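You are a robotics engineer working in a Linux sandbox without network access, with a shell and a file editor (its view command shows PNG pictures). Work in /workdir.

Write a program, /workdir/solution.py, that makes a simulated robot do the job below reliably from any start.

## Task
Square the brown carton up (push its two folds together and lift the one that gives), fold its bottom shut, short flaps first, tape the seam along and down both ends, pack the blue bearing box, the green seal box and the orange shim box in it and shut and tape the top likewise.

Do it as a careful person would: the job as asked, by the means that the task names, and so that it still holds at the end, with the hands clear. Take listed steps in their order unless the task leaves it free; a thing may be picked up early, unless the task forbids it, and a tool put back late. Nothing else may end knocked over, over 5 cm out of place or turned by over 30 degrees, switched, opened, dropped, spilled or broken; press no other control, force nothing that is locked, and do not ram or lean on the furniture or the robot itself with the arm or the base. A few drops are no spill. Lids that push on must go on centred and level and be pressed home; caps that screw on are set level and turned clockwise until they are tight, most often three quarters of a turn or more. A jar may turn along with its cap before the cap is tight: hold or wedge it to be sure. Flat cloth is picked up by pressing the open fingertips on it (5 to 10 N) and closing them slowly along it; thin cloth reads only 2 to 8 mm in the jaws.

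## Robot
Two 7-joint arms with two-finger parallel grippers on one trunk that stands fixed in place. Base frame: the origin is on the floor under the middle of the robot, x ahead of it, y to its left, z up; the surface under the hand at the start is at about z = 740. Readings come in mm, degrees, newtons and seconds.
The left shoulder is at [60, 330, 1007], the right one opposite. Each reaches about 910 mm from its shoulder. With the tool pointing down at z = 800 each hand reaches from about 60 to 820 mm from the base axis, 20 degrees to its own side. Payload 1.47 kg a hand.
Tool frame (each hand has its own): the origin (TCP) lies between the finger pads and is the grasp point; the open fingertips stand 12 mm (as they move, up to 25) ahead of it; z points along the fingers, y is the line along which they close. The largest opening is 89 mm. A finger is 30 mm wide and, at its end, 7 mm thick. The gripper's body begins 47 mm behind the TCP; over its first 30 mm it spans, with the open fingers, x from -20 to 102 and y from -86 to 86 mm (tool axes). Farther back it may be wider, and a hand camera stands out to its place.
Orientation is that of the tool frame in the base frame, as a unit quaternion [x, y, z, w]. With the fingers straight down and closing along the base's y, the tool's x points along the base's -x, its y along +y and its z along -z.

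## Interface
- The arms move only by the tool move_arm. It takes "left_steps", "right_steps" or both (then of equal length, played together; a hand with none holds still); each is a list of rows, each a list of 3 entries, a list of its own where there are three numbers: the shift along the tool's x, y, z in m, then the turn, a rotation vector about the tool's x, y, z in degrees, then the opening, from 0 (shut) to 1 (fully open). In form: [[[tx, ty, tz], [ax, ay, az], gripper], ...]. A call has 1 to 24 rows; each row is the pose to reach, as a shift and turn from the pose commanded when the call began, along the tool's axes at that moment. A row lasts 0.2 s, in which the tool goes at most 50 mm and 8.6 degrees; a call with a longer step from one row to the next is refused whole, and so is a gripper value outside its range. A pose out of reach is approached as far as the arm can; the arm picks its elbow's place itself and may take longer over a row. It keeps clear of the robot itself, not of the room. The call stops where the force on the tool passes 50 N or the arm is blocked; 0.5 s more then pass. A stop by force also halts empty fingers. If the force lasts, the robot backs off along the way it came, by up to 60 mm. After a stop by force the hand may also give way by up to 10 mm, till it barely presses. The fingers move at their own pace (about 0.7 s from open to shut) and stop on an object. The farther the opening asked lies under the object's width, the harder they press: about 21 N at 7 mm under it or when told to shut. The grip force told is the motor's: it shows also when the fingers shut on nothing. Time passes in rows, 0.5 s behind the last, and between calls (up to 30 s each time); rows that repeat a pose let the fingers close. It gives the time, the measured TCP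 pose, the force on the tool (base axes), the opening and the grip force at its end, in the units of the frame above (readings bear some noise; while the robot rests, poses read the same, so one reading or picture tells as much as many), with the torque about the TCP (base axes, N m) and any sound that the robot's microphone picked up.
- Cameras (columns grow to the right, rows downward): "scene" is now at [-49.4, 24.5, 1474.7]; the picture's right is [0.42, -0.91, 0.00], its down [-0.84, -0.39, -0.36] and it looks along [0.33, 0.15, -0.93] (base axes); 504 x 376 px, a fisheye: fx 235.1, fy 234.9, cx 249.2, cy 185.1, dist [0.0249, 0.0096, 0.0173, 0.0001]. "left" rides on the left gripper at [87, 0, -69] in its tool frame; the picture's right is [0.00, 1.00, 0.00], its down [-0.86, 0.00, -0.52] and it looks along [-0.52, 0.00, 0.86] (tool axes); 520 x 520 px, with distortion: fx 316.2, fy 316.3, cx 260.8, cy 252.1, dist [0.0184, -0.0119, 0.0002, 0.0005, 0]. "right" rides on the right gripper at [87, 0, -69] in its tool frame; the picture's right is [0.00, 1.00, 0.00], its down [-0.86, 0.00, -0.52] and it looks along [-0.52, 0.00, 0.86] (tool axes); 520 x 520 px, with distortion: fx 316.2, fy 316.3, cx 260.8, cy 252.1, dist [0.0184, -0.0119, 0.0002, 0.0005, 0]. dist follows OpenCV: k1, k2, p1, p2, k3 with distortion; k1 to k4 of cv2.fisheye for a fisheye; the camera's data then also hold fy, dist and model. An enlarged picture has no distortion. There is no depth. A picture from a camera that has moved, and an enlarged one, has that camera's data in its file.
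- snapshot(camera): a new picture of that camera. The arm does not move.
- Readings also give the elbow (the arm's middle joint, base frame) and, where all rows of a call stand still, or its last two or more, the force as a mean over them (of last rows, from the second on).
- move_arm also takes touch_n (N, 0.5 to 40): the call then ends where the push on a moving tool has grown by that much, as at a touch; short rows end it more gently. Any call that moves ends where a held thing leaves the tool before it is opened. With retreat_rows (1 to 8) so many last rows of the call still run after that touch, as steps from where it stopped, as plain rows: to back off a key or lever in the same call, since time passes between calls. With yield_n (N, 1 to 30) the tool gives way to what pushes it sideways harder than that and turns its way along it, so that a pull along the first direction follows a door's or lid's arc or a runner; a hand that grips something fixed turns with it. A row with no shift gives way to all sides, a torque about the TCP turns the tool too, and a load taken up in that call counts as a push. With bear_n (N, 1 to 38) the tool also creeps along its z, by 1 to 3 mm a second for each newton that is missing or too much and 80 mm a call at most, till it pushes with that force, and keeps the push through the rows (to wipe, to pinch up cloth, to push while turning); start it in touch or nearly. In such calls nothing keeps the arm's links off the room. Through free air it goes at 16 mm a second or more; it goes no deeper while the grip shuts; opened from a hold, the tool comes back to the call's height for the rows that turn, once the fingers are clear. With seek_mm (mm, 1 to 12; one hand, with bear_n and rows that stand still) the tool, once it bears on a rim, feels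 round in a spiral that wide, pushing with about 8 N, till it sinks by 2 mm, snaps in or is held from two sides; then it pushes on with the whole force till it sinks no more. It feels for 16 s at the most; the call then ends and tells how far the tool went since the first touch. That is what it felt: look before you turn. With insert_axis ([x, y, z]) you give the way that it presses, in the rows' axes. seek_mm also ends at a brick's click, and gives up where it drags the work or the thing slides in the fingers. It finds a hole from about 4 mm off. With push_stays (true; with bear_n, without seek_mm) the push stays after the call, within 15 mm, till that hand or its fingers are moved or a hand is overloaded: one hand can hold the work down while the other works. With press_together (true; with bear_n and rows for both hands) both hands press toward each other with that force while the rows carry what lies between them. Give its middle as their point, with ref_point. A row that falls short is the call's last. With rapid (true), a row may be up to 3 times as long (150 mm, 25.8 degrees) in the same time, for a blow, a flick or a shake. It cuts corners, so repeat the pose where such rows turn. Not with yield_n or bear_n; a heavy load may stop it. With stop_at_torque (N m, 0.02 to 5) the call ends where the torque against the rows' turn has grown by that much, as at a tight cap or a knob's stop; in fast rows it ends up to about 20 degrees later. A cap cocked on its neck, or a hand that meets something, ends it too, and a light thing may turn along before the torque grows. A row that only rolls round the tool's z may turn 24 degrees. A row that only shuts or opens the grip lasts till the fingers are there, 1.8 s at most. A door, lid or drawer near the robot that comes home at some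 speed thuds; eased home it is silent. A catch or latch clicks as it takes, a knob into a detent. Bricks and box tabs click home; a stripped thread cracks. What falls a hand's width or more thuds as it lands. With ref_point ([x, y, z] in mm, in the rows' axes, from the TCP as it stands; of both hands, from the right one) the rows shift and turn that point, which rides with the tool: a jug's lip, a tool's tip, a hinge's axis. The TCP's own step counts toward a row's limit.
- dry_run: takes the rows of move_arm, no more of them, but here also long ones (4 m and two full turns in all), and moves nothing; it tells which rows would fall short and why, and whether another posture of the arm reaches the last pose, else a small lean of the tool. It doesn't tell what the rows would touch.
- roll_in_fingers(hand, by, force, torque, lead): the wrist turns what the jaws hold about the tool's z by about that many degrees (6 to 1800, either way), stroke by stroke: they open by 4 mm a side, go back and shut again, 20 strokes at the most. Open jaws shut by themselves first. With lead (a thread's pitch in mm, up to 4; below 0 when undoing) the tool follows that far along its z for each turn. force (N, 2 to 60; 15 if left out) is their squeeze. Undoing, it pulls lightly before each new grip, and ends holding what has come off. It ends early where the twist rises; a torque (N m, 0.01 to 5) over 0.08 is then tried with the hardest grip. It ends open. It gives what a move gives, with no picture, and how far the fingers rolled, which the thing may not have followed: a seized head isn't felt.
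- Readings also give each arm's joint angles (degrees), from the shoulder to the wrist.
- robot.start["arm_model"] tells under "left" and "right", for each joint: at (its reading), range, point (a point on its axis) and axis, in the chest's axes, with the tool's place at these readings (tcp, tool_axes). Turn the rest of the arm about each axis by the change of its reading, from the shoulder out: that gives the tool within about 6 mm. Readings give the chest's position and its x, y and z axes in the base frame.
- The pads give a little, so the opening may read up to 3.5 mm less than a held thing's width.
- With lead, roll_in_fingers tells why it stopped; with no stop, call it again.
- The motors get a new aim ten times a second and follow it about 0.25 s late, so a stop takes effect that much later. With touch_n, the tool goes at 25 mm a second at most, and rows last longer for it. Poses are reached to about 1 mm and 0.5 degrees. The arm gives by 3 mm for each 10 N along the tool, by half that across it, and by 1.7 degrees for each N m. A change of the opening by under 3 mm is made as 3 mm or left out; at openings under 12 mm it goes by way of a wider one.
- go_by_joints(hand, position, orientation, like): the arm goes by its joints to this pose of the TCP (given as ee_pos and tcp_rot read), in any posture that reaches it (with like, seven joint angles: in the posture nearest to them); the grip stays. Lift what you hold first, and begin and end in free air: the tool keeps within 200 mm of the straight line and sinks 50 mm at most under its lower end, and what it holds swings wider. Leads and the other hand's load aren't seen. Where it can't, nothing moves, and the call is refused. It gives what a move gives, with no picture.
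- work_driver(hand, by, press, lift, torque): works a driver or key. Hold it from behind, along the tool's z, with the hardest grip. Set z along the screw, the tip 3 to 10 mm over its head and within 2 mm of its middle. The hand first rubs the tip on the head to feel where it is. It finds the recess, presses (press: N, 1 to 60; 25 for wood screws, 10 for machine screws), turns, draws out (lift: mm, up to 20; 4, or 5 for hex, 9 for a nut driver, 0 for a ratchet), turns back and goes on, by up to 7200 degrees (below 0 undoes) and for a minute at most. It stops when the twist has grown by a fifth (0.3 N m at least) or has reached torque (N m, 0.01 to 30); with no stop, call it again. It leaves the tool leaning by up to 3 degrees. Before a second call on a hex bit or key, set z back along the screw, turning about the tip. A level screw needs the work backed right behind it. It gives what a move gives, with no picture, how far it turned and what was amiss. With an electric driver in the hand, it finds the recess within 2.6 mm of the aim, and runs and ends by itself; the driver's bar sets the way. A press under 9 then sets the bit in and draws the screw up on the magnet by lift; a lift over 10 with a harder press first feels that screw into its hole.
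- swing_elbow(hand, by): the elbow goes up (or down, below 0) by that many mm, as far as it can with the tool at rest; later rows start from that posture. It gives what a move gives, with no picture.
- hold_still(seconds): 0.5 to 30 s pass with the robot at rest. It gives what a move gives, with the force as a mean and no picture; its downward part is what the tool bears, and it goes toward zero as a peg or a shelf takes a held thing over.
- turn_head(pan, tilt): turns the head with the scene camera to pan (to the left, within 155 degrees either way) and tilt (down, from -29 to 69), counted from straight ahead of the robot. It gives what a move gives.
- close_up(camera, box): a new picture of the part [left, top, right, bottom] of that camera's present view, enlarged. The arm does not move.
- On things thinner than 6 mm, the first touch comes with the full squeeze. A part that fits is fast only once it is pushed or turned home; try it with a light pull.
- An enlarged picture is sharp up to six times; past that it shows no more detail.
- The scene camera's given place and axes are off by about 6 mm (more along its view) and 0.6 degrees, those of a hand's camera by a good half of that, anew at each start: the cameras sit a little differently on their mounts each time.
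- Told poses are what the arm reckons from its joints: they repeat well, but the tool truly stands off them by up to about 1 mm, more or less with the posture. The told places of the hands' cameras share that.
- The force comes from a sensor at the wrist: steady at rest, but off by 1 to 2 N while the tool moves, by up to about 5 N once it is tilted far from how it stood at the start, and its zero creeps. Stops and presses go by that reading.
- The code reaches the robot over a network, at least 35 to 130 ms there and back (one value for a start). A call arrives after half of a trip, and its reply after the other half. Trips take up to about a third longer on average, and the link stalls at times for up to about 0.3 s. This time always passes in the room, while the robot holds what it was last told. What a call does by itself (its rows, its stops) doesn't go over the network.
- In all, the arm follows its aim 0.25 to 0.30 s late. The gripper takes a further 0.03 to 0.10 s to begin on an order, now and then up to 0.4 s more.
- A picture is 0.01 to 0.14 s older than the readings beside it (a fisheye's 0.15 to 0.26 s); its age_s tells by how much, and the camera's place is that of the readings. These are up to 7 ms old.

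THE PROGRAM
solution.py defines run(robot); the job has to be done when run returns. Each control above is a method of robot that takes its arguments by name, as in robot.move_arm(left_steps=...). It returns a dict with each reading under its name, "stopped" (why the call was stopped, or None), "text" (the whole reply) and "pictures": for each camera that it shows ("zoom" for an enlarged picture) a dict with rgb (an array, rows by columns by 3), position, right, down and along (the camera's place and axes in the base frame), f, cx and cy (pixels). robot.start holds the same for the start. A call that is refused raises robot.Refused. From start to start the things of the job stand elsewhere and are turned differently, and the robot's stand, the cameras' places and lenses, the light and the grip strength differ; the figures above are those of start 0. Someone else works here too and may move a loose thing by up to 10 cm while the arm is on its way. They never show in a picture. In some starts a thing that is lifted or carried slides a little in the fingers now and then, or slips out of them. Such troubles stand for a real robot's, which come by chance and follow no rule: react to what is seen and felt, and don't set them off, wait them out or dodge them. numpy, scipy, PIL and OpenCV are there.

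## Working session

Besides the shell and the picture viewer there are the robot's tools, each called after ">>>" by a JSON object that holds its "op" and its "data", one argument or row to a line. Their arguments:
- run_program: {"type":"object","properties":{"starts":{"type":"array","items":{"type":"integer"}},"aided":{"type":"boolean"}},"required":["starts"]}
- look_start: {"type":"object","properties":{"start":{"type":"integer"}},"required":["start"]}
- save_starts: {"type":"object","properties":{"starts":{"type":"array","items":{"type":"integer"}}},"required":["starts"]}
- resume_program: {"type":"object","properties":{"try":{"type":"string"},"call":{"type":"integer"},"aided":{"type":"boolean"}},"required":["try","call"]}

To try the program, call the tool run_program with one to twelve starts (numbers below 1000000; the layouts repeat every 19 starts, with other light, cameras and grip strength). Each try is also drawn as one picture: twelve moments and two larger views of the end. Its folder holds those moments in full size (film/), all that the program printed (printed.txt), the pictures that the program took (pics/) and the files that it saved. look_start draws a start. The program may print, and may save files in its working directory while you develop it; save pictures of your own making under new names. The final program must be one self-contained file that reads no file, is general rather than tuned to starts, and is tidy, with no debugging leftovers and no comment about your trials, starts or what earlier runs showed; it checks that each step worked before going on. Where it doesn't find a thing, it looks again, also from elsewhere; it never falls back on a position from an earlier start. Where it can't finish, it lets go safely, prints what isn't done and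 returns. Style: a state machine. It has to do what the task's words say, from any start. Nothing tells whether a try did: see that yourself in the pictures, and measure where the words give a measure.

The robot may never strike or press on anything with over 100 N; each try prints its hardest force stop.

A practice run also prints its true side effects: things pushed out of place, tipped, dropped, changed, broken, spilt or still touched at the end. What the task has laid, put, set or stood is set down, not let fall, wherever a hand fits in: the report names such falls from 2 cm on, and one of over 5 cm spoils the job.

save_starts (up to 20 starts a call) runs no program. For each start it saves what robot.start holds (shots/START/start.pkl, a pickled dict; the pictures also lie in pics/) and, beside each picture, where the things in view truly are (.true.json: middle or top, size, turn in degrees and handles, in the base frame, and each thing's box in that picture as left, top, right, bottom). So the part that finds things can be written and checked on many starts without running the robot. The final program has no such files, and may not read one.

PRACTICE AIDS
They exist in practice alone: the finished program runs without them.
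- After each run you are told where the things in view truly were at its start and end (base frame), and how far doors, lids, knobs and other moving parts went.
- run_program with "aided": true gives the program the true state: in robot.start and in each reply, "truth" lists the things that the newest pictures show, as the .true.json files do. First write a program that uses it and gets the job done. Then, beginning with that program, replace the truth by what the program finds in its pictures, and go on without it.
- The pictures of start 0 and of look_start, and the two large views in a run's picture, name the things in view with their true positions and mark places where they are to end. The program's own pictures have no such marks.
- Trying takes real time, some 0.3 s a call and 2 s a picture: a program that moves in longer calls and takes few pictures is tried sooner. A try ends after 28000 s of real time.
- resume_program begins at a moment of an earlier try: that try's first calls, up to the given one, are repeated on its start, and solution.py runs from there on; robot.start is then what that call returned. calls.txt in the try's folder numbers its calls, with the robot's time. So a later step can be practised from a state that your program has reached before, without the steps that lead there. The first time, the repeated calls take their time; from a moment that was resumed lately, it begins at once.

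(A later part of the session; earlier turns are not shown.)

```bash
cd /workdir && cat src/b_view.py && cat src/d_poses.py
```

```text
# ---------------------------------------------------------------- pictures

def ramp(value, low, high):
    return np.clip((value - low) / (high - low), 0, 1).astype(np.float32)


class View:
    """A picture with its camera, and its colours against the table's grey."""

    def __init__(self, picture, slack=0.0):
        self.rgb = picture["rgb"]
        self.slack = slack      # how far a thing's size may seem off in it
        self.position = np.array(picture["position"], float)
        self.axes = np.column_stack([picture["right"], picture["down"], picture["along"]])
        self.focal = np.array([picture["f"], picture.get("fy", picture["f"])], float)
        self.centre = np.array([picture["cx"], picture["cy"]], float)
        self.fisheye = picture.get("model") == "fisheye"
        self.dist = np.array(picture.get("dist", np.zeros(5)), float)
        light = np.log(cv2.GaussianBlur(self.rgb.astype(np.float32), (0, 0), 0.8) + 10)
        tint = light[..., ::2] - light[..., 1:2]
        usable, grey = tint[::4, ::4][(light[::4, ::4, 1] > 4) & (light[::4, ::4, 1] < 5.55)], np.zeros(2)
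        for radius in (0.22, 0.12, 0.07, 0.05):
            alike = usable[np.linalg.norm(usable - grey, axis=1) < radius]
            grey = np.median(alike, axis=0) if len(alike) > 100 else grey
        self.light, self.red, self.blue = light.mean(axis=2), tint[..., 0] - grey[0], tint[..., 1] - grey[1]

    def project(self, points):
        local = (points - self.position) @ self.axes
        n = local[..., :2] / np.maximum(local[..., 2:], 10)
        r, k = np.linalg.norm(n, axis=-1, keepdims=True) + 1e-9, self.dist
        if self.fisheye:
            t = np.arctan(r)
            n = n / r * t * (1 + k[0] * t ** 2 + k[1] * t ** 4 + k[2] * t ** 6 + k[3] * t ** 8)
        else:
            r2 = np.minimum(r * r, 2.5)
            n = n * (1 + k[0] * r2 + k[1] * r2 * r2)
        return n * self.focal + self.centre

    def on_level(self, pixels, z):
        K = np.array([[self.focal[0], 0, self.centre[0]], [0, self.focal[1], self.centre[1]], [0, 0, 1]])
        undistort = cv2.fisheye.undistortPoints if self.fisheye else cv2.undistortPoints
        n = undistort(np.asarray(pixels, float).reshape(-1, 1, 2), K, self.dist)[:, 0]
        rays = np.c_[n, np.ones(len(n))] @ self.axes.T
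        return self.position + rays * (z - self.position[2]) / np.minimum(rays[:, 2:], -1e-3)

    def scale(self, point):
        """Pixels to the mm at a point."""
        return self.focal[0] / max(50, (point - self.position) @ self.axes[:, 2])

    def shows(self, pixels):
        return ((pixels > 1) & (pixels < np.array(self.rgb.shape[1::-1]) - 2)).all(axis=-1)

    def mask(self, colour):
        """From 0 to 1 for each pixel: how surely it has one of the COLOURS."""
        hues, strengths = np.degrees(np.arctan2(self.blue, self.red)), np.hypot(self.red, self.blue)
        return np.max([ramp(strengths, weak, strong) * ramp(np.abs(wrap(hues - hue)), spread + 6, spread)
                       for hue, spread, weak, strong in COLOURS[colour]], axis=0)


def sample(image, pixels):
    flat = pixels.reshape(-1, pixels.shape[-2], 2).astype(np.float32)
    return cv2.remap(image, flat, None, cv2.INTER_LINEAR, borderMode=cv2.BORDER_REPLICATE).reshape(pixels.shape[:-1])


def block(xs, ys, zs):
    return np.array([(x, y, z) for x in xs for y in ys for z in zs], float)


def disc(x, y, radius, zs):
    return np.array([(x + radius * cos(a), y + radius * sin(a), z) for a in range(0, 360, 15) for z in zs])


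def posed(points, poses):
    """Points of a model, set at each of the poses (x, y, z, yaw)."""
    poses = np.asarray(poses, float)[..., None, :]
    c, s = np.cos(np.radians(poses[..., 3])), np.sin(np.radians(poses[..., 3]))
    x, y, z = points.T
    return np.stack([c * x - s * y, s * x + c * y, z + 0 * c], axis=-1) + poses[..., :3]


def outline(view, solids, pose):
    """Model points on the rim of what convex solids cover in a picture, and the outward directions there."""
    cover = np.zeros(view.rgb.shape[:2], np.float32)
    points, normals = [], []
    for solid in solids:
        shape = view.project(posed(solid, pose))
        hull = cv2.convexHull(shape.astype(np.float32), returnPoints=False)[:, 0]
        cv2.fillConvexPoly(cover, np.round(shape[hull] * 8).astype(np.int32), 1, shift=3)
        for a, b in zip(hull, np.roll(hull, -1)):
            side = shape[b] - shape[a]
            count = min(40, round(np.linalg.norm(side) / 4))
            points += [solid[a] + (solid[b] - solid[a]) * (i + 0.5) / count for i in range(count)]
            normals += [unit([side[1], -side[0]]) for _ in range(count)]
    if not points:
        return np.zeros((0, 3)), np.zeros((0, 2))
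    points, normals = np.array(points), np.array(normals)
    beyond = view.project(posed(points, pose)) + 3 * normals
    keep = view.shows(beyond) & (sample(cover, beyond) < 0.5)
    return points[keep], normals[keep]


def fit(sights, solids, pose, span, rounds=5):
    """Moves a model, within `span` of a pose (x, y, z, yaw), till its outline lies on the rim of the masks.

    sights are pairs of a view and a mask. Returns the pose and how well it fits, from 0 to 1.
    """
    pose, span = np.array(pose, float), np.array(span, float)
    grid = np.array(np.meshgrid(*[np.linspace(-1, 1, 7) if s else [0] for s in span])).reshape(4, -1).T
    quality = 0.0
    for _ in range(rounds):
        poses = pose + grid * span
        total, count = np.zeros(len(poses)), 0
        for view, mask in sights:
            points, normals = outline(view, solids, pose)
            if len(points):
                gap = max(1.5, max(span[0] / 3, view.slack) * view.scale(pose[:3]))
                soft, pixels = cv2.GaussianBlur(mask, (0, 0), gap / 2), view.project(posed(points, poses))
                total += (sample(soft, pixels - normals * gap) - sample(soft, pixels + normals * gap)).sum(axis=1)
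                count += len(points)
        if count < 8:
            return pose, 0.0
        pose, quality, span = poses[total.argmax()], total.max() / count, span / 2.2
    return pose, quality


def blobs(mask, join):
    """The convex hulls of a mask's patches, largest first; patches nearer than `join` pixels count as one."""
    solid = cv2.morphologyEx((mask > 0.5).astype(np.uint8), cv2.MORPH_CLOSE, np.ones((join, join), np.uint8))
    contours = cv2.findContours(solid, cv2.RETR_EXTERNAL, cv2.CHAIN_APPROX_NONE)[0]
    return sorted((cv2.convexHull(c)[:, 0] for c in contours if len(c) > 8), key=cv2.contourArea, reverse=True)


# ---------------------------------------------------------------- poses of the hands

PARK = (Pose(np.array([440.0, 250.0, 1120.0]), axes(-UP, heading(0)), 1),
        Pose(np.array([430.0, -400.0, 1150.0]), axes(-UP, heading(0)), 1))
HINGE = {"bottom": TABLE + FLAP + WALL, "top": TABLE + WALL + 2}     # of the upper flaps, while that side is up
FRONT_TO_MIDDLE = 75.0      # along the flat carton, from the wall that stays on the table to its middle


def overhead(x, y, z):
    """The hand's camera looks straight down at a point."""
    return Pose(np.array([x - 40.0, y, z]), leaning(heading(180), -31), 1)


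def at_ends(place, reach, z):
    """Both hands stand off the carton's ends and look at it."""
    u = heading(place.yaw)
    return [Pose(at(place, z) - d * reach, leaning(d, 20), 1) for d in (u, -u)]


def pressing(place, z):
    """Both hands' fingertips on the flat carton, on a line through its middle."""
    u = heading(place.yaw)
    return [tips_on(at(place, z) - d * 95, UP, leaning(d, 12), 0.35) for d in (u, -u)]


def squaring(place, opened, squeeze, rocked=0):
    """The fingertips on the two folds while the walls are opened, and the whole carton rocked, by these angles."""
    u, rise = heading(place.yaw), opened - rocked
    pivot = at(place, TABLE + CARD) + u * 110
    high = np.interp(opened, [20, 70], [0, 1])
    left = pivot + 220 * (UP * sin(rocked) - u * cos(rocked)) - (1 - high) * UP * 0.9 - high * u * 3
    right = pivot + 150 * (UP * sin(rise) + u * cos(rise)) + high * (u * 3 - UP * 6)
    return [edge_at(left + u * squeeze, leaning(u, max(6, rise - 62)), 0.55),
            edge_at(right - u * squeeze, leaning(-u, 6), 0.55)]


def clamping(place, z, roll, squeeze):
    """The open fingertips on the middles of both end walls."""
    u, up = heading(place.yaw), UP * cos(roll) + heading(place.yaw + 90) * sin(roll)
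    return [edge_at(at(place, z) - d * (LENGTH / 2 - squeeze), axes(d * sin(32) - up * cos(32), -d), 0.8)
            for d in (u, -u)]


def on_flap(hinge, inward, angle, radius, R, grip, gap):
    """The fingertips on the outside of a flap that is folded in by an angle."""
    normal, along = UP * sin(angle) - inward * cos(angle), inward * sin(angle) + UP * cos(angle)
    return tips_on(hinge + along * radius, normal, R, grip, gap + CARD / 2)


def on_short_flaps(place, z, angle, gap=0):
    """As the flaps give, the fingertips slide down them, so that they don't lift the carton."""
    u, lean = heading(place.yaw), np.interp(angle, [0, 60, 135, 170], [25, 18, 8, 0])
    middle, radius = at(place, z - SHORT_HINGE_DROP), np.interp(angle, [0, 60, 110], [58, 48, 50])
    return [on_flap(middle - d * (LENGTH - CARD) / 2, d, angle, radius, leaning(d, lean), 0.3, gap) for d in (u, -u)]


def on_long_flaps(place, z, angle, gap=0):
    """The hands stand on a slant to each other, with the fingertips' touching corners in line."""
    lean, radius = np.interp(angle, [0, 60], [8, 22]), np.interp(angle, [0, 20, 40, 60, 94], [66, 58, 52, 51, 56])
    return [on_flap(at(place, z) - heading(yaw) * (WIDTH - CARD) / 2 - heading(yaw + 90) * 4, heading(yaw), angle,
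                    radius, leaning(heading(yaw + 45), lean), 0, gap) for yaw in (place.yaw - 90, place.yaw + 90)]


def on_seam(place, top, up, grip, along=55):
    """The left fingers astride the seam, past its middle."""
    u = heading(place.yaw)
    return tips_on(at(place, top + up) - u * along, UP, leaning(u, 25), grip)


def beside_seam(place, top, along=200, out=120, up=90):
    """The left fingers over the far long flap, clear of the gun; by default, drawn aside from the carton."""
    point = at(place, top + up) - heading(place.yaw) * along + heading(place.yaw + 90) * out
    return tips_on(point, UP, leaning(-heading(place.yaw + 110), 26), 0.5)


def both_raised(pair, by):
    return [raised(pose, by) for pose in pair]


# ---------------------------------------------------------------- the small boxes

GRIP_DEPTH = 14.0
# In the order of packing: the box's middle and the camera's bearing in the carton's axes, and how far toward
# the camera the fingers take the box.  The hand fits into the carton only on a slant.
PACKING = {"green": (-56, -21, 42, 19), "orange": (61, -26, 135, 19), "blue": (11, 27, -52, 12)}
Grip = namedtuple("Grip", "turn offset lean")     # the camera stands `turn` degrees from the box's length


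def extent(box, yaw):
    return (box.size[0] * abs(cos(yaw - box.yaw)) + box.size[1] * abs(sin(yaw - box.yaw))) / 2


def gap(a, b):
    """The room between two footprints; below zero where they overlap."""
    return max(abs((at(a, 0) - at(b, 0)) @ heading(yaw)) - extent(a, yaw) - extent(b, yaw)
               for yaw in (a.yaw, a.yaw + 90, b.yaw, b.yaw + 90))


def across(box, grip):
    return box.size[0] if grip.turn % 180 else box.size[1]


def on_box(box, grip, floor, spare=None):
    """The hand on a box that stands on `floor`: gripping it, or with so many mm to spare."""
    toward, width = heading(box.yaw + grip.turn), across(box, grip)
    z = floor + box.size[2] - GRIP_DEPTH + 15 * abs(sin(grip.lean))
    pose = tips_at(at(box, z) + toward * grip.offset, leaning(-toward, grip.lean), width / FULL_OPENING)
    return pose._replace(grip=min(1, (width + (-8 if spare is None else spare)) / FULL_OPENING))


def finger_room(box, grip, others):
    """The least room that the open fingers have beside other things."""
    yaw = box.yaw + grip.turn
    middles = [at(box, 0) + heading(yaw) * grip.offset + heading(yaw + side) * (across(box, grip) / 2 + 10)
               for side in (90, -90)]
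    return min((gap(Box(*middle[:2], yaw, (32 + abs(grip.lean), 10)), other) for middle in middles for other in others),
               default=math.inf)


def hand_room(box, grip, carton):
    """The room that the gripper's body and its camera have beside the standing carton."""
    middle = at(box, 0) + heading(box.yaw + grip.turn) * (grip.offset + 41 + 100 * sin(grip.lean))
    return gap(Box(*middle[:2], box.yaw + grip.turn, (122 + abs(grip.lean), 160)), Box(*carton, (LENGTH, WIDTH)))


def packing_places(colour, size, carton, inside):
    """(the box in the carton, the camera toward its yaw; whether that place is free): as planned, or mirrored."""
    x, y, bearing, offset = PACKING[colour]
    boxes = [Box(*posed(np.array([[x * i, y * j, 0]]), on_table(carton))[0, :2],
                 carton.yaw + j * (bearing if i > 0 else 180 - bearing), size) for j in (1, -1) for i in (1, -1)]
    rooms = [min([0, finger_room(box, Grip(0, offset, 0), inside) + 5] + [gap(box, other) + 1 for other in inside])
             for box in boxes]
    return [(boxes[i], rooms[i] == 0) for i in np.argsort(np.negative(rooms), kind="stable")]


def above(pose, z):
    """A pose at a height over another, drawn in where the left arm would not reach."""
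    out = pose.p[:2] - pose.R[:2, 2] * 200 - (60, 330)
    p = pose.p[:2] - unit(out) * max(0, np.linalg.norm(out) - 640)
    return pose._replace(p=np.array([*p, z]))


def drag_path(flat, goal):
    """Places on the flat carton's way; its far corner never swings out toward the leaflet."""
    def depth(place):
        return extent(Box(*place, (FLAT_LENGTH, FLAT_WIDTH)), 0)
    shares = np.linspace(0, 1, 7)
    return [place._replace(x=place.x + depth(flat) * (1 - f) + depth(goal) * f - depth(place))
            for f, place in zip(shares, [between(flat, goal, f) for f in shares])]


# ---------------------------------------------------------------- the tape gun

GUN_STAND = Gun(590.0, -482.0, 60.0, HUB_UP)        # where it lies between uses
GUN_READY = (-190, 60, -35)                         # where its roller waits before the seam: along, up, tilt
READY_POSTURE = np.array([-4.0, 25, -20, 117, -62, -70, 74])    # from this one the elbow stays up all along the seam
LEG = 48.0                                  # how far the tape runs down each end
GUN_GRIP = np.array([0.0, 4.0, 7.0])        # the handle in the jaws: along x, along z, pitch
ROLLER_TO_GRIP = np.array([-183.0, -33.0, 0.0])     # toward the nose, away from the roll, along the roller


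def on_gun(place, tilt=0):
    """The hand on the gun's handle, the camera over its tail; tilted, the gun stands on the rim of its roll."""
    nose = heading(place.yaw)
    turn = rotation(nose, -tilt)
    handle = posed(np.array([[-42.0, HANDLE_Y, max(GUN_MIDDLE * cos(tilt), 24 * cos(tilt) + 82 * sin(tilt))]]),
                   on_table(place))[0]
    return Pose(handle + turn @ UP * GUN_GRIP[1], turn @ leaning(nose, GUN_GRIP[2]), 0)


def on_fallen_gun(gun, tipped=0):
    """The hand on the handle of a gun that does not lie hub up, and then tipped with it over its edge."""
    nose, turn = heading(gun.yaw), rotation(heading(gun.yaw), tipped)
    handle = posed(resting(np.array([[gun.rest.grip, HANDLE_Y, GUN_MIDDLE]]), gun.rest), on_table(gun))[0]
    handle[2] = max(handle[2], TABLE + 27) + GUN_GRIP[1]
    edge = at(gun, TABLE) + heading(gun.yaw + 90) * gun.rest.edge
    return Pose(edge + turn @ (handle - edge), turn @ axes(-UP, -nose), 0)


def reaching(pose):
    """A pose of the right hand, leant outward as far as the arm's reach calls for."""
    out = pose.p - (60, -330, 1007)
    for angle in range(0, 36, 3):
        R = rotation(np.cross(out, UP), angle) @ pose.R
        if np.linalg.norm(out - R[:, 2] * 200) < 660:
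            break
    return Pose(pose.p + UP * 0.3 * angle, R, pose.grip)


def sliding(start, goal):
    """The hand's way with the gun along the table: first off, then round.  It grips so as to spare the wrist."""
    guns = [Gun(*between(start, goal, f)[:2], between(start, goal, f * f).yaw, start.rest) for f in np.linspace(0, 1, 5)]
    if start.rest != HUB_UP:
        return [reaching(on_fallen_gun(gun)) for gun in guns]
    if wrap(start.yaw - GUN_STAND.yaw) > 45:
        return [reaching(on_gun(gun)) for gun in guns]
    return [reaching(on_gun(gun)._replace(R=axes(-UP, heading(gun.yaw)))) for gun in guns]


def tipping(gun, turn):
    """The hand's way with a fallen gun: to a free place, turning it there, and over its edge."""
    goal = gun._replace(x=GUN_STAND.x - 50, y=GUN_STAND.y + 20, yaw=gun.yaw + turn)
    return sliding(gun, goal) + [on_fallen_gun(goal, gun.rest.tip * f) for f in (0.25, 0.5, 0.75, 1)]


def hovering(pose):
    """From high over a grip on the gun, where the camera sees it, down to that grip."""
    pose = pose._replace(grip=1)
    return [reaching(raised(pose._replace(p=pose.p + pose.R[:, 0] * 45), 210)), raised(pose, 45), pose]


def gun_lift():
    """From the gun's stand into the air.  The table bears it till its weight can no longer twist it in the jaws."""
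    ahead = heading(GUN_STAND.yaw - 78)
    aloft = Pose(np.array([620.0, -440.0, 1020.0]), rotation(ahead, 80) @ axes(ahead, UP), 0)
    return [on_gun(GUN_STAND, tilt) for tilt in (0, 10, 20, 30, 40, 50, 62)] + [aloft]


def taping(place, top, held, along, up, tilt):
    """The gun's roller at a point over the seam's line, its nose pointing down and by `tilt` backward."""
    way = -heading(place.yaw)
    nose, side = -UP * cos(tilt) - way * sin(tilt), way * cos(tilt) - UP * sin(tilt)
    gun = np.column_stack([nose, side, np.cross(nose, side)])
    tool = axes(np.array([sin(held[2]), 0, cos(held[2])]), np.array([-1.0, 0, 0]))
    return Pose(at(place, top + up) + way * along + gun @ (ROLLER_TO_GRIP - tool @ [held[0], 0, held[1]]), gun @ tool, 0)
```

```bash
cd /workdir && cat src/c_sight.py && cat dev/wrap.py
```

```text
# ---------------------------------------------------------------- the things

# hue, its spread, and the strengths between which a pixel comes to count
COLOURS = {"brown": [(-59, 9, 0.08, 0.26)], "red": [(-8, 14, 0.25, 0.5)],
           "blue": [(125, 22, 0.1, 0.3)], "green": [(-148, 22, 0.1, 0.3)],
           "orange": [(-35, 9, 0.15, 0.3), (-46, 8, 0.5, 0.7)], "amber": [(-42, 6, 0.12, 0.25), (-56, 11, 0.48, 0.65)]}
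BOX_SIZES = {"green": (75, 58, 20), "orange": (70, 48, 24), "blue": (56, 56, 36)}
Box = namedtuple("Box", "x y yaw size")

# The carton, in axes with x along its length.  Flat, its printed side lies toward +x.
LENGTH, WIDTH, WALL, FLAP, CARD = 226.0, 156.0, 96.0, 76.0, 3.0
SHORT_HINGE_DROP = 4.0      # the short flaps hinge this much lower than the long ones
FLAT_LENGTH, FLAT_WIDTH = 370.0, WALL + 2 * FLAP
FLAT = [block((-182, 32), (-124, 124), (1, 3)), block((-32, 182), (-124, 124), (5, 9)),
        block((-182, 182), (-117, 117), (3, 7))]
SLEEVE = [block((-111, 111), (-117, 117), (2, WIDTH - 3)), block((-107, 107), (-124, 124), (1, 3)),
          block((-107, 107), (-124, 124), (WIDTH - 5, WIDTH - 3))]
LYING = [solid + np.outer(solid[:, 2] - WIDTH / 2, (0.1, 0, 0)) for solid in SLEEVE]      # it springs back askew
ON_ITS_SIDE = [np.minimum(solid, (math.inf, WALL / 2 + 5, math.inf)) for solid in SLEEVE]      # its bottom shut

# The tape gun on its side, in axes with x toward its nose.
HUB, HANDLE_Y, HANDLE_WIDTH, GUN_MIDDLE = (36.5, 9.4), -17.5, 21.4, 29.0
HANDLE = block((-152, -23), (HANDLE_Y - HANDLE_WIDTH / 2, HANDLE_Y + HANDLE_WIDTH / 2), (16.5, 41.5))
RED_PARTS = [HANDLE, disc(*HUB, 36.5, [53])]
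ROLL, ROLLER = disc(*HUB, 53, (5, 53)), disc(141, -52, 12, (5, 53))
WHOLE_GUN = [HANDLE, ROLL, ROLLER, np.vstack([block([68], [52], (5, 53)), block((148, 150), [-44], (5, 53))])]
# The ways in which it can lie: its roll about the nose and its pitch; where along the handle it is then gripped;
# by how much it is to be tipped toward lying hub up, and how far to the side the edge lies that it tips over.
Rest = namedtuple("Rest", "roll pitch grip tip edge")
HUB_UP, HUB_DOWN = Rest(0, 0, -42, 0, 0), Rest(180, 0, -75, 74, -63)
RESTS = [HUB_UP, HUB_DOWN, Rest(-90, 20.5, -85, 42, -24), Rest(-90, -51, -130, 42, -24), Rest(90, 7, -70, -42, 24)]
Gun = namedtuple("Gun", "x y yaw rest")
FINGERS = [block((-14, 14.5), (side * 44.6, side * 51), (-8, 11)) for side in (1, -1)]


def standing(hinge, short, long):
    """The carton with its upper hinges at a height and its upper flaps folded in by these angles."""
    z = hinge - TABLE
    solids = [block((-LENGTH / 2, LENGTH / 2), (-WIDTH / 2, WIDTH / 2), (4, z))]
    for side in (1, -1):
        solids.append(np.array([(side * (LENGTH / 2 - r * sin(short) - t), y, z - SHORT_HINGE_DROP + r * cos(short))
                                for r in (0, FLAP) for y in (-73, 73) for t in (0, CARD)]))
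        solids.append(np.array([(x, side * (WIDTH / 2 - r * sin(long) - t), z + r * cos(long))
                                for r in (0, FLAP) for x in (-110, 110) for t in (0, CARD)]))
    return solids


def resting(points, rest):
    """Points of the gun's model as it lies in one of its RESTS."""
    R, middle = rotation((0, -1, 0), rest.pitch) @ rotation((1, 0, 0), rest.roll), UP * GUN_MIDDLE
    height = max(GUN_MIDDLE, -((np.vstack(WHOLE_GUN) - middle) @ R.T)[:, 2].min())
    return (points - middle) @ R.T + UP * height


def cuboid(size):
    return block((-size[0] / 2, size[0] / 2), (-size[1] / 2, size[1] / 2), (0, size[2]))


def on_table(place):
    return place.x, place.y, TABLE, place.yaw


def in_reach(point):
    return 200 < point[0] < 880 and -680 < point[1] < 480


def patches(view, colour, height, least, most):
    """(hull, middle) of each patch of a colour on the table whose area (mm squared) lies within the bounds."""
    found = []
    for hull in blobs(view.mask(colour), max(3, round(7 * view.scale(view.on_level(view.centre, TABLE)[0])))):
        ground = view.on_level(hull, TABLE + height)
        moments = cv2.moments(ground[:, :2].astype(np.float32))
        if least < moments["m00"] < most:
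            middle = np.array([moments["m10"], moments["m01"]]) / moments["m00"]
            if in_reach(middle):
                found.append((hull, middle))
    return found


def best_fit(sights, solids, starts, span):
    """(Place, quality) of the best fit from several starting places."""
    rough = max((fit(sights, solids, on_table(start), span, 2) for start in starts), key=lambda result: result[1])
    pose, quality = fit(sights, solids, rough[0], np.array(span) / 2, 5)
    return Place(pose[0], pose[1], wrap(pose[3])), quality


def find_box(view, colour, where, least=0.5):
    """The box of a colour, upright or fallen on a side, at a point for which where(point) holds; or None."""
    a, b, c = BOX_SIZES[colour]
    best, best_quality = None, least
    for hull, middle in [patch for patch in patches(view, colour, c / 2, 0.3 * a * b, 3.5 * a * b) if where(patch[1])]:
        mask = cv2.fillConvexPoly(np.zeros(view.rgb.shape[:2], np.float32), hull, 1)
        mask = np.maximum(mask, view.mask(colour) * cv2.dilate(mask, np.ones((5, 5))))
        for size, doubt in (((a, b, c), 0.0), ((a, c, b), 0.12), ((b, c, a), 0.12)):
            if best_quality + doubt < 0.85:
                starts = [Place(*middle, yaw) for yaw in range(0, 180, 30)]
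                place, quality = best_fit([(view, mask)], [cuboid(size)], starts, (14, 14, 0, 16))
                if quality - doubt > best_quality:
                    best, best_quality = Box(*place, size), quality - doubt
    return best


def find_gun(view, likely=HUB_UP):
    """The tape gun, or None.  Hub up, its red parts tell its place best; else its roll has to tell how it lies."""
    def best(rest, mask, solids, anchor):
        solids, anchor = [resting(solid, rest) for solid in solids], resting(anchor.mean(axis=0), rest)
        starts = [Place(*(middle - rotation(UP, yaw)[:2] @ anchor), yaw)
                  for _, middle in patches(view, "red", anchor[2], 600, 12000)[:3] for yaw in range(0, 360, 12)]
        starts = [start for start in starts if view.shows(view.project(posed(solids[0].mean(axis=0), on_table(start))))]
        if not starts:
            return 0.0, None
        place, quality = best_fit([(view, mask)], solids, starts, (15, 15, 0, 8))
        return quality, Gun(*place, rest)

    quality, gun = best(HUB_UP, view.mask("red"), RED_PARTS, RED_PARTS[1])
    if quality > 0.6:
        return gun
    whole, view.slack = np.maximum(view.mask("red"), view.mask("amber")), 5
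    shown = {HUB_UP: [HANDLE, ROLL], HUB_DOWN: [np.minimum(HANDLE, (-45, 0, 99)), ROLL[ROLL[:, 1] > 22]]}
    fits = [(quality, gun)] + [best(rest, whole, shown.get(rest, WHOLE_GUN), HANDLE) for rest in RESTS]
    quality, gun = max(fits, key=lambda fit: fit[0] + 0.08 * bool(fit[1] and fit[1].rest == likely))
    return gun if quality > 0.4 else None


def find_flat(view):
    """The flat carton, or None.  Its print tells its ends apart."""
    area = FLAT_LENGTH * FLAT_WIDTH
    for _, middle in patches(view, "brown", 5, 0.5 * area, 2 * area)[:1]:
        starts = [Place(*middle, yaw) for yaw in range(0, 180, 15)]
        place, quality = best_fit([(view, view.mask("brown"))], FLAT, starts, (45, 45, 0, 9))
        if quality > 0.45:
            panel = block(range(20, 160, 3), range(-30, 31, 3), [9])
            ends = [place._replace(yaw=wrap(place.yaw + turn)) for turn in (0, 180)]
            return max(ends, key=lambda end: sample(view.light, view.project(posed(panel, on_table(end)))).std())
    return None


def find_erected(view, shapes, last):
    """The carton in one of these shapes, somewhere near its last place, or None."""
    starts = [Place(last.x + x, last.y + y, last.yaw + turn)
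              for x in range(-120, 121, 60) for y in range(-120, 121, 60) for turn in (-50, -25, 0, 25, 50)]
    sights = [(view, view.mask("brown"))]
    place, quality = max((best_fit(sights, solids, starts, (36, 36, 0, 14)) for solids in shapes), key=lambda f: f[1])
    return place if quality > 0.55 else None


def free_depth(view):
    """How far ahead the table's middle is free, up to the white leaflet that stands on it."""
    xs, ys = np.arange(450, 900, 5), np.arange(-260, 161, 5)
    pixels = view.project(block(xs, ys, [TABLE])).reshape(len(xs), len(ys), 2)
    light, plain = sample(view.light, pixels), sample(np.hypot(view.red, view.blue), pixels) < 0.15
    white = plain & (light > np.percentile(light[plain], 35) + 0.22)
    rows = np.flatnonzero(cv2.erode(white.astype(np.uint8), np.ones((1, 17), np.uint8), borderValue=0).any(axis=1))
    return xs[rows[0]] if len(rows) else xs[-1]


def handle_in_jaws(view, tool):
    """(along x, along z, pitch) of the gun's handle in the tool's axes, by how wide it looks; or None."""
    widths = view.mask("red")[:, 140:380].sum(axis=1)
    rows = np.arange(10, 280, 5)
    end = rows[-1] + np.argmax(widths[rows[-1]:] < 0.3 * widths[rows[-1]])
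    if widths[rows].min() < 50 or end == rows[-1]:
        return None
    camera, down, along = np.array([view.position - tool.p, *view.axes.T[1:]]) @ tool.R
    rays = along + np.outer((np.r_[rows, end] - view.centre[1]) / view.focal[1], down)
    points = camera + rays[:-1] * (view.focal[0] * HANDLE_WIDTH / widths[rows])[:, None]
    slope, z = np.polyfit(points[:, 0], points[:, 2], 1)
    depth = (z + slope * camera[0] - camera[2]) / (rays[-1, 2] - slope * rays[-1, 0])
    return np.array([camera[0] + rays[-1, 0] * depth, z, -math.degrees(math.atan(slope))])


def taped(view, place, top, end):
    """Whether tape, a stronger brown than the card, covers both flaps along half the seam and runs down that end."""
    tint = view.red - view.blue
    for xs, zs in ((end * np.arange(0, 106, 5), [top]), ([end * LENGTH / 2], top - np.arange(8, 36, 3))):
        strip, card = (sample(tint, view.project(posed(block(xs, ys, zs), (place.x, place.y, 0, place.yaw))))
                       for ys in ((-9, 9), (-55, 55)))
        if np.mean(strip > np.median(card) + 0.15) < 0.9:
            return False
    return True


class Eyes:
    """The three cameras, with what has been learned of how they sit."""

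    def __init__(self, body):
        self.body = body
        self.mounts = {}                    # each hand camera's place in its tool's axes
        self.scene_error = np.zeros(3)
        self.wide = None

    def aim_head(self, pan, tilt):
        self.body.call("turn_head", pan=pan, tilt=tilt)
        self.wide = View(self.body.call("snapshot", camera="scene")["pictures"]["scene"])

    def scene(self, x, y):
        """An enlarged picture of the table around a point."""
        size = np.array(self.wide.rgb.shape[1::-1])
        middle = np.clip(self.wide.project(np.array([x, y, TABLE])), 86, size - 86)
        box = [int(value + side * 85) for side in (-1, 1) for value in middle]
        view = View(self.body.call("close_up", camera="scene", box=box)["pictures"]["zoom"], slack=5)
        view.position -= self.scene_error
        return view

    def hand(self, hand, slack=0.0):
        """A hand camera's picture.  The first clear one of the open fingers tells where that camera sits."""
        view = View(self.body.call("snapshot", camera=hand)["pictures"][hand], slack)
        tool = self.body.measured(hand)
        if hand not in self.mounts and self.body.width(hand) > FULL_OPENING - 1:
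            dark = ramp(view.light - np.median(view.light), -0.4, -1.1)
            pose, quality = fit([(view, dark)], [finger @ tool.R.T for finger in FINGERS], (*tool.p, 0), (9, 9, 9, 0), 7)
            if quality > 0.29:
                self.mounts[hand] = tool.R.T @ (view.position - pose[:3])
        if hand in self.mounts:
            view.position = tool.p + tool.R @ self.mounts[hand]
        return view


# ================= development wrapper
import pickle as _pk, traceback as _tb
_LOG=open('log.txt','w',buffering=1); _T={}; _N=[0]
def log(*a): print(_N[0],*a,file=_LOG)
def _r(v): return '('+','.join('%d'%round(x) for x in v)+')'
_call=Body.call
def _call2(s,name,**k):
    try: r=_call(s,name,**k)
    finally: _N[0]+=1
    for t in r.get('truth',[]):
        o=_T.get(t['name']); _T[t['name']]=t
        if o and not any(s.holds.values()) and t['name'].split()[-1] in('box','gun','leaflet') and np.linalg.norm(np.subtract(o['centre'],t['centre']))>8: log('  moved',t['name'],_r(o['centre']),_r(t['centre']),t['yaw'],t['tilt'])
    if name in('move_arm','go_by_joints','swing_elbow'):
        hs=[h for h in HANDS if h+'_steps' in k or k.get('hand')==h]
        w=s.arms['left'].elbow_out(s.joints('left'))
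        log('   ',name[:2],*[h[0]+_r(s.measured(h).p)+' F'+_r(s.force(h))+' w%.0f'%s.width(h)+' q'+_r(s.joints(h)) for h in hs],'WALL%d'%w if w>406 else '',(r['stopped'] or '')[:70],r.get('heard') or '',*[l.strip()[:110] for l in r['text'].split('\n') if 'out of reach' in l or 'would meet' in l])
    return r
Body.call=_call2
def _truth():
    c=_T.get('brown carton'); b=_T.get('brown carton back wall'); o=''
    if c and b: o='C'+_r((np.array(c['centre'])+b['centre'])/2)+' %d/%d'%(c['yaw'],c['tilt'])
    return o+' '+' '.join(n.split()[2][0]+n.split()[3][0].upper()+'%d'%t['now'] for n,t in sorted(_T.items()) if 'now' in t and abs(t['now'])>1.5 and n.split()[2:4] not in(['back','wall'],['right','wall']))
_bf=best_fit; _last=[]
def best_fit(*a):
    _last.append(_bf(*a)); return _last[-1]
_ofe=Job.match_carton
def _ofe2(s,stages,place):
    _last.clear(); r=_ofe(s,stages,place); log('  see',_r(place),'->',r[0] and r[0].state,r[1] and _r(r[1]),*['%.2f'%l[1] for l in _last],_truth()); return r
Job.match_carton=_ofe2
_tp=taped
def taped(*a):
    r=_tp(*a); log('  taped',r); return r
def _wrapfind(f,name):
    def g(view,*a,**k):
        r=f(view,*a,**k); t=next((t for n,t in _T.items() if n.startswith(name or a[0])),None)
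        log('  find',name or a[0],r and _r(r[:3]),r and tuple(r[3])[:3] or '',t and _r([*t['centre'],t['yaw'],t['tilt']])); return r
    return g
find_box=_wrapfind(find_box,None); find_gun=_wrapfind(find_gun,'red tape')
_hij=handle_in_jaws
def handle_in_jaws(*a):
    r=_hij(*a); log('  jaws',None if r is None else r.round(1)); return r
_KEEP=lambda j:{k:v for k,v in vars(j).items() if k not in('body','eyes','views','roller')}
def _plain(v): return tuple(map(_plain,v)) if isinstance(v,tuple) else {a:_plain(b) for a,b in v.items()} if isinstance(v,dict) else v
_NOW=[None,None]
class _Spy:
    def __init__(s,job): s.job=job
    def __getattr__(s,name):
        f=getattr(s.job,name)
        if not callable(f) or name=='let_go': return f
        def g():
            j=s.job; _NOW[:]=name,j.side; log('STATE',name,j.side,j.body.reply.get('clock'))
            st={k:_plain(v) for k,v in _KEEP(j).items() if k!='way_back'}
            _pk.dump((name,st,j.eyes.mounts,j.eyes.scene_error),open('state%d.pkl'%_N[0],'wb'))
            if name==STOP[0] and j.side==STOP[1]: return 'done'
            try: return f()
            except Trouble as e: log('TROUBLE',e); raise
        return g
STOP=(None,None); RESUME=None
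#SETTINGS
def run(robot):
    state='survey'
    if RESUME: robot.start['arm_model']=MODEL['arm_model']
    job=Job(robot)
    if RESUME:
        state,st,job.eyes.mounts,job.eyes.scene_error=_pk.loads(RESUME)
        for k,v in st.items(): setattr(job,k,({a:Box(*b) for a,b in v.items()} if isinstance(v,dict) else {}) if k in('boxes','packed') else Gun(*v[:3],Rest(*v[3]) if v[3:] else HUB_UP) if k in('gun','gun_home') and v else Place(*v) if isinstance(v,tuple) and len(v)==3 else v)
        job.eyes.aim_head(0,50)
    finish(_Spy(job),state); log('END',job.body.reply.get('clock'),job.eyes.mounts.keys())
```

```bash
cd /workdir && sed -n 1,360p src/e_job.py
```

```text
class Roller:
    """Guides the gun's roller over the seam's line.  Points are (along, up, tilt) from the middle of the top."""

    def __init__(self, body, place, top, held):
        self.body, self.place, self.top, self.held = body, place, top, held
        self.weight = body.force("right")
        self.point = GUN_READY
        self.shift = np.zeros(3)        # by how much the carton was felt to lie elsewhere

    def move(self, *points, **options):
        self.point = points[-1]
        poses = [taping(self.place, self.top, self.held, *(point + self.shift)) for point in points]
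        return self.body.move(right=poses, **options)

    def roll(self, *point, facing, least, step=5):
        """Rolls on to a point of a face that leans by `facing` from the top, and bears there with `least` N."""
        normal = UP * cos(facing) - heading(self.place.yaw) * sin(facing)
        give = 0.35 + 0.8 * sin(point[2] - facing) ** 2      # mm to the N
        for _ in range(8):
            self.move(point, step=step, turn=4, dwell=2)
            felt = (self.body.force("right") - self.weight) @ normal
            self.shift += np.array([sin(facing), cos(facing), 0]) * np.clip((felt - least - 2.5) * give, -2.5, 4)
            if felt > least:
                return
        raise Trouble("the roller does not reach the carton")

    def come_off(self):
        along, up, tilt = self.point
        self.move((math.copysign(160, along), up, tilt) if up < 5 else (along, 36, tilt), step=8)

    def go_back(self):
        along, _, tilt = self.point
        self.move((along, 36, tilt), *(point for point in ((100, 36, 20), (-60, 36, 5)) if point[0] < along), GUN_READY)
        self.body.swivel("right", READY_POSTURE)


# ---------------------------------------------------------------- the job

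# The carton's shapes in the order of the job, each with the state that goes on from it and the side being shut.
Stage = namedtuple("Stage", "state side solids")
STAGES = [Stage("align", "bottom", FLAT), Stage("stand", "bottom", LYING),
          Stage("fold_short", "bottom", standing(HINGE["bottom"], 0, 0)),
          Stage("fold_long", "bottom", standing(HINGE["bottom"], 90, 0)),
          Stage("turn_to_gun", "bottom", standing(HINGE["bottom"], 90, 50)),
          Stage("check_tape", "bottom", standing(HINGE["bottom"], 90, 90)),
          Stage("set_on_bottom", "top", ON_ITS_SIDE),
          Stage("pack", "top", standing(HINGE["top"], 0, 0)),
          Stage("fold_long", "top", standing(HINGE["top"], 90, 0)),
          Stage("turn_to_gun", "top", standing(HINGE["top"], 90, 50)),
          Stage("check_tape", "top", standing(HINGE["top"], 90, 90))]
ROLLS_OVER = ("stand", "check_tape", "set_on_bottom")      # from these it may also tip into the next shape by itself
# After trouble a state is begun again, unless another one is named here.
FALL_BACK = {"clear": "find_boxes", "square": "stand", "hold_flaps": "turn_to_gun", "lift_gun": "park_gun",
             "tape": "park_gun", "lay_gun_down": "park_gun", "turn_upright": "check_tape"}


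class Job:
    """Each state looks, acts, checks, and returns the name of the next state."""

    def __init__(self, robot):
        self.body = Body(robot)
        self.eyes = Eyes(self.body)
        self.side = "bottom"        # the side of the carton that is being shut
        self.home = None            # where the carton is worked on
        self.flat = self.carton = self.gun = self.gun_home = None
        self.gun_lost = False       # whether it has to be searched for
        self.boxes = {}             # those on the table
        self.packed = {}            # those seen in the carton
        self.views = []             # the newest pictures of the carton from its two ends
        self.roller = None          # while the gun is at the carton
        self.tape_whole = False     # whether the tape was last laid in one piece
        self.way_back = []          # poses on which the hand that holds something can lay it down

    @property
    def top(self):
        return HINGE[self.side] + 2

    # ---- looking

    def search(self, name, find, x, y):
        """Looks for a thing from the head, first around a point, then from above with each hand."""
        self.lift_hands(1000 if self.carton else 900)
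        self.body.prepare_both([PARK])
        for spot in ((x, y), (540, 230), (520, -90), (570, -450)):
            found = find(self.eyes.scene(*spot))
            if found:
                return found
        for hand, y in (("left", 280), ("left", 40), ("right", -200), ("right", -450)):
            self.body.prepare(**{hand: [overhead(580, y, 1080)]})
            found = find(self.eyes.hand(hand))
            self.body.prepare_both([PARK])
            if found:
                return found
        raise Trouble(f"the {name} is nowhere to be seen")

    def box_on_table(self, view, colour):
        return find_box(view, colour, lambda point: apart(point, self.gun) > 150)

    def search_box(self, colour):
        self.boxes[colour] = self.search(f"{colour} box", lambda view: self.box_on_table(view, colour), 540, 230)

    def see_packed(self):
        """Looks into the carton from above."""
        self.lift_hands(985)
        self.body.prepare(right=[PARK[1]], left=[overhead(self.carton.x, self.carton.y, 1000)])
        view, floor = self.eyes.hand("left", slack=2), Box(*self.carton, (LENGTH, WIDTH))
        for colour in BOX_SIZES:
            box = find_box(view, colour, lambda point: gap(Box(*point, 0, (0, 0)), floor) < 0, least=0.25)
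            if box:
                self.packed[colour] = box
                self.boxes.pop(colour, None)

    def match_carton(self, stages, place):
        """(stage, place) that fits the hands' pictures best, the first stage in doubt; or (None, None)."""
        self.views = [self.eyes.hand(hand, slack=4) for hand in HANDS]
        sights = [(view, view.mask("brown")) for view in self.views]
        around = [Place(place.x + x, place.y + y, place.yaw + turn)
                  for x in range(-100, 101, 50) for y in range(-100, 101, 50) for turn in (-25, 0, 25)]
        for starts, span, least in (([place], (24, 24, 0, 9), 0.55), (around, (30, 30, 0, 14), 0.45)):
            fits = [(stage, *best_fit(sights, stage.solids, starts, span)) for stage in stages]
            stage, found, quality = max(fits, key=lambda fit: fit[2] + 0.05 * (fit[0] is stages[0]))
            if quality > least:
                return stage, found
        return None, None

    def see_flat(self):
        for _ in range(3):
            expected = self.flat
            self.body.prepare_both([at_ends(expected._replace(yaw=-90), 200, 950)])
            self.flat = self.match_carton(STAGES[:1], expected)[1] or self.search("carton", find_flat, *expected[:2])
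            if apart(self.flat, expected) < 30:
                return self.flat
        raise Trouble("the flat carton does not stay where it is seen")

    def see_carton(self, state):
        """Where the erected carton is.  If it isn't in the shape for a state, the job goes on from the one it has."""
        i = [stage[:2] for stage in STAGES].index((state, self.side))
        stages = STAGES[i:i + 2] + STAGES[i - 1:i]
        for _ in range(3):
            expected = self.carton
            self.body.prepare_both([at_ends(expected, 213, self.top + 98)])
            stage, found = self.match_carton(stages, expected)
            self.carton = found or self.search(
                "carton", lambda view: find_erected(view, [stage.solids for stage in stages], expected), *expected[:2])
            if stage is STAGES[0]:
                self.flat, self.carton = found, None
                raise Redirect("align")
            if found and apart(found, expected) < 30:
                if stage is stages[0] or (stage is not stages[-1] and state not in ROLLS_OVER):
                    return found
                self.side = stage.side
                raise Redirect(stage.state)
        raise Trouble("the carton does not stay where it is seen")

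    def see_gun(self, way):
        """The right hand comes to hover over the gun, ready for way(gun), a list of poses from the grip on."""
        for _ in range(4):
            if self.gun_lost:
                self.gun, self.gun_lost = self.search("tape gun", find_gun, *self.gun[:2]), False
            expected, path = self.gun, way(self.gun)
            self.body.prepare(right=hovering(path[0]) + path)
            found = find_gun(self.eyes.hand("right"), expected.rest)
            self.gun, self.gun_lost = found or expected, found is None
            if found and found.rest == expected.rest and near(found, expected, 25, 25):
                return found
        raise Trouble("the tape gun does not stay where it is seen")

    # ---- shared moves

    def lift_hands(self, z=1000):
        low = {hand: [raised(pose, z - pose.p[2])] for hand, pose in self.body.pose.items() if pose.p[2] < z - 5}
        if low:
            self.body.move(**low)

    def grasp(self, hand, pose, opening, width, name):
        """The open fingers go down round a thing, gently, and close on it."""
        body = self.body
        body.move(**{hand: [raised(pose, 45)._replace(grip=opening)]}, step=30, dwell=1)
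        if body.move(**{hand: [pose._replace(grip=opening)]}, step=5, touch=5):
            raise Trouble(f"a finger touched down beside the {name}")
        body.set_grip(hand, pose.grip)
        if not width - 5 < body.width(hand) < width + 3:
            body.set_grip(hand, min(1, (max(width, body.width(hand)) + 12) / FULL_OPENING))
            raise Trouble(f"the fingers did not close on the {name}")
        body.holds[hand], self.way_back = body.width(hand), []

    def release(self, hand, grip):
        self.body.holds[hand] = False
        self.body.set_grip(hand, grip)

    # ---- the carton

    def clamp_and_carry(self, goal, heights, turn=False, lift=6):
        """Both hands clamp the end walls and take the carton to a place; a turn rolls it over by a quarter."""
        start, body = self.carton, self.body

        def hold(f, squeeze, up=0):
            z = heights[0] * cos(90 * f) + heights[1] * sin(90 * f) if turn else heights[0]
            return clamping(between(start, goal, f), TABLE + z + up, 90 * f - 45 if turn else 0, squeeze)

        come, way = [hold(0, -50, 60), hold(0, -25)], [hold(f, 4, lift) for f in np.linspace(0, 1, 13 if turn else 7)]
        z = max(body.pose["left"].p[2], 950)
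        body.prepare_both([at_ends(start, 213, z)] + come + way + [hold(1, -55, 60), at_ends(goal, 213, z)])
        body.approach_both(come)
        body.both([hold(0, -7)], step=10)
        body.both([hold(0, 4)], step=2.5, dwell=2)
        clamped = (body.force("right") - body.force("left")) @ heading(start.yaw) > 2
        if clamped:
            body.both(way, step=12)
            body.both([hold(1, 4)], step=3, dwell=1)
            self.carton = goal
        body.both([hold(clamped, -10)], step=3)
        body.both([hold(clamped, -35), hold(clamped, -55, 60)], step=25)
        self.lift_hands(950)
        if not clamped:
            raise Trouble("the hands did not get hold of the carton")

    def carry(self, goal):
        self.clamp_and_carry(goal, [HINGE[self.side] - TABLE - (48 if self.side == "bottom" else 35)], lift=4)

    def bring_to(self, goal, mm, degrees):
        """True if the standing carton is at a place already; else it is carried there."""
        if near(self.carton, goal, mm, degrees):
            return True
        self.carry(goal)
        return False

    def bring_to_gun(self):
        """On a slant before the robot the right arm can draw the gun over the carton."""
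        return self.bring_to(Place(self.home.x, -28, -60), 10, 3)

    def fold(self, poses, angles, springs_to, seconds):
        """Pushes a pair of flaps in and holds them till their creases set.  Returns the angle that was reached."""
        place, z, body = self.carton, HINGE[self.side], self.body
        close, u = poses(place, z, 0, 20), heading(place.yaw)
        come = [[pose._replace(p=pose.p - d * 130) for pose, d in zip(close, (u, -u))], close]
        push = {angle: poses(place, z, angle) for angle in angles}
        body.prepare_both([at_ends(place, 213, z + 100)] + come + list(push.values()))
        body.approach_both(come)
        body.both(list(push.values()), step=8, touch=14)
        reached = min(angles, key=lambda angle: body.off("left", push[angle][0]))
        body.call("hold_still", seconds=seconds if reached > springs_to else 0.5)
        felt = min(np.linalg.norm(body.force(hand)) for hand in HANDS)
        leave = [poses(place, z, angle, 3) for angle in angles[::-1] if springs_to <= angle <= reached] or [close]
        body.both(leave, step=10)
        body.both([both_raised(leave[-1], 70)], step=25)
        if felt < 1:
            raise Trouble("a flap was not felt")
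        return reached

    # ---- the small boxes

    def flat_home(self):
        return self.home._replace(y=self.home.y - FRONT_TO_MIDDLE)

    def work_area(self):
        """Footprints that the carton and the low parts of the hands will cover."""
        way = drag_path(self.flat, self.flat_home()) if self.flat else []
        return [Box(self.home.x, -60, 0, (290, 440))] + [Box(*on, (FLAT_LENGTH + 30, FLAT_WIDTH + 30)) for on in way]

    def boxes_in_the_way(self):
        return [colour for colour, box in self.boxes.items() if any(gap(box, area) < 0 for area in self.work_area())]

    def free_slot(self, colour, grip):
        """The nearest place for a box that is well clear of the work and of the other boxes."""
        box, others = self.boxes[colour], [other for name, other in self.boxes.items() if name != colour]
        areas = self.work_area()
        slots = [Box(x, y, -grip.turn, box.size) for x in range(460, 651, 10) for y in range(220, 381, 10)]
        for slot in sorted(slots, key=lambda slot: 0.5 * apart(slot, box) + apart(slot, (560, 240))):
            if all(gap(slot, other) > 28 for other in others) and all(gap(slot, area) > 12 for area in areas):
                return slot
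        raise Trouble(f"there is no free place for the {colour} box")

    def box_way(self, colour, grips, onward):
        """The first grip that has room and that the arm can follow through, with its poses, or None."""
        box = self.boxes[colour]
        others = [other for name, other in self.boxes.items() if name != colour]
        others += [Box(*self.flat, (FLAT_LENGTH, FLAT_WIDTH))] if self.flat and box.size[2] < 28 else []
        for grip in sorted(grips, key=lambda grip: abs(grip.lean) - min(8, finger_room(box, grip, others))):
            if finger_room(box, grip, others) > 1 and not (self.carton and hand_room(box, grip, self.carton) < 0):
                pose = on_box(box, grip, TABLE, FULL_OPENING)
                path = [above(pose, 985), above(pose, 890), raised(pose, 45), pose] + onward(box, grip)
                path.append(above(path[-1], 985))
                if self.body.plan("left", path)[0] < 10:
                    return grip, path
        return None

    def take_box(self, colour, grips, onward):
        """Grips a box; returns the grip, or None if none of these will do."""
        for _ in range(4):
            expected, way = self.boxes[colour], self.box_way(colour, grips(self.boxes[colour]), onward)
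            if way is None:
                return None
            grip, path = way
            self.body.prepare(left=path)
            self.body.move(left=path[1:2], dwell=1)
            box = self.box_on_table(self.eyes.hand("left"), colour)
            if box is None:
                self.search_box(colour)
                continue
            period = 90 if box.size[0] == box.size[1] else 180
            box = self.boxes[colour] = box._replace(yaw=expected.yaw + wrap(box.yaw - expected.yaw, period))
            if box.size == expected.size and near(box, expected, 15, 12):
                pose = on_box(box, grip, TABLE)
                self.grasp("left", pose, on_box(box, grip, TABLE, 11).grip, across(box, grip), f"{colour} box")
                self.way_back = [above(pose, 985), pose]
                return grip
            self.body.move(left=path[:1])
        raise Trouble(f"the {colour} box does not stay where it is seen")

    def set_down(self, pose, spare, early=12):
        """Lowers the held box till it stands, which it may do so many mm early, and lets go."""
        self.body.move(left=[raised(pose, -6)], step=5, touch=4)
        if self.body.pose["left"].p[2] > pose.p[2] + early:
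            raise Trouble("the box met something on its way down")
        self.release("left", min(1, (self.body.width("left") + spare) / FULL_OPENING))

    def move_box(self, colour):
        """Sets a box on a free place; False if it can't be gripped as things lie."""
        def grips(_):
            return [Grip(turn, 0, lean) for turn in (0, 180, 90, 270) for lean in (0, 20, -20)]

        def onward(box, grip):
            end = on_box(self.free_slot(colour, grip), grip, TABLE)
            return [raised(on_box(box, grip, TABLE), 46), raised(end, 46), raised(end, 10), end]

        grip = self.take_box(colour, grips, onward)
        if grip is None:
            return False
        path, slot = onward(self.boxes[colour], grip), self.free_slot(colour, grip)
        self.body.move(left=path[:-1], step=25)
        self.boxes[colour], self.way_back = slot, [path[1], path[-1]]
        self.set_down(path[-1], 14)
        self.body.move(left=[above(self.body.pose["left"], 890)], dwell=1)
        self.boxes[colour] = self.box_on_table(self.eyes.hand("left"), colour) or slot
        self.body.move(left=[above(self.body.pose["left"], 985)])
        return True

    def pack_box(self, colour, goal, free):
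        """Sets a box at a place in the carton, or on what lies there; False if it can't be gripped for that."""
        def grips(box):
            step = 90 if box.size[0] == box.size[1] else 180
            return [Grip(turn, PACKING[colour][3], 0) for turn in range(0, 360, step)]

        def onward(box, grip):
            end = on_box(Box(goal.x, goal.y, goal.yaw - grip.turn, box.size), grip, TABLE + 2 * CARD)
            return [above(on_box(box, grip, TABLE), 965), above(end, 965), end]

        grip = self.take_box(colour, grips, onward)
        if grip is None:
            return False
        path = onward(self.boxes[colour], grip)
        self.body.move(left=path[:-1], step=30, dwell=1)
        self.way_back = [path[1]] + self.way_back
        self.set_down(path[-1], 8, early=12 if free else 45)
        self.body.move(left=[above(self.body.pose["left"], 985)], step=20)
        return True
```

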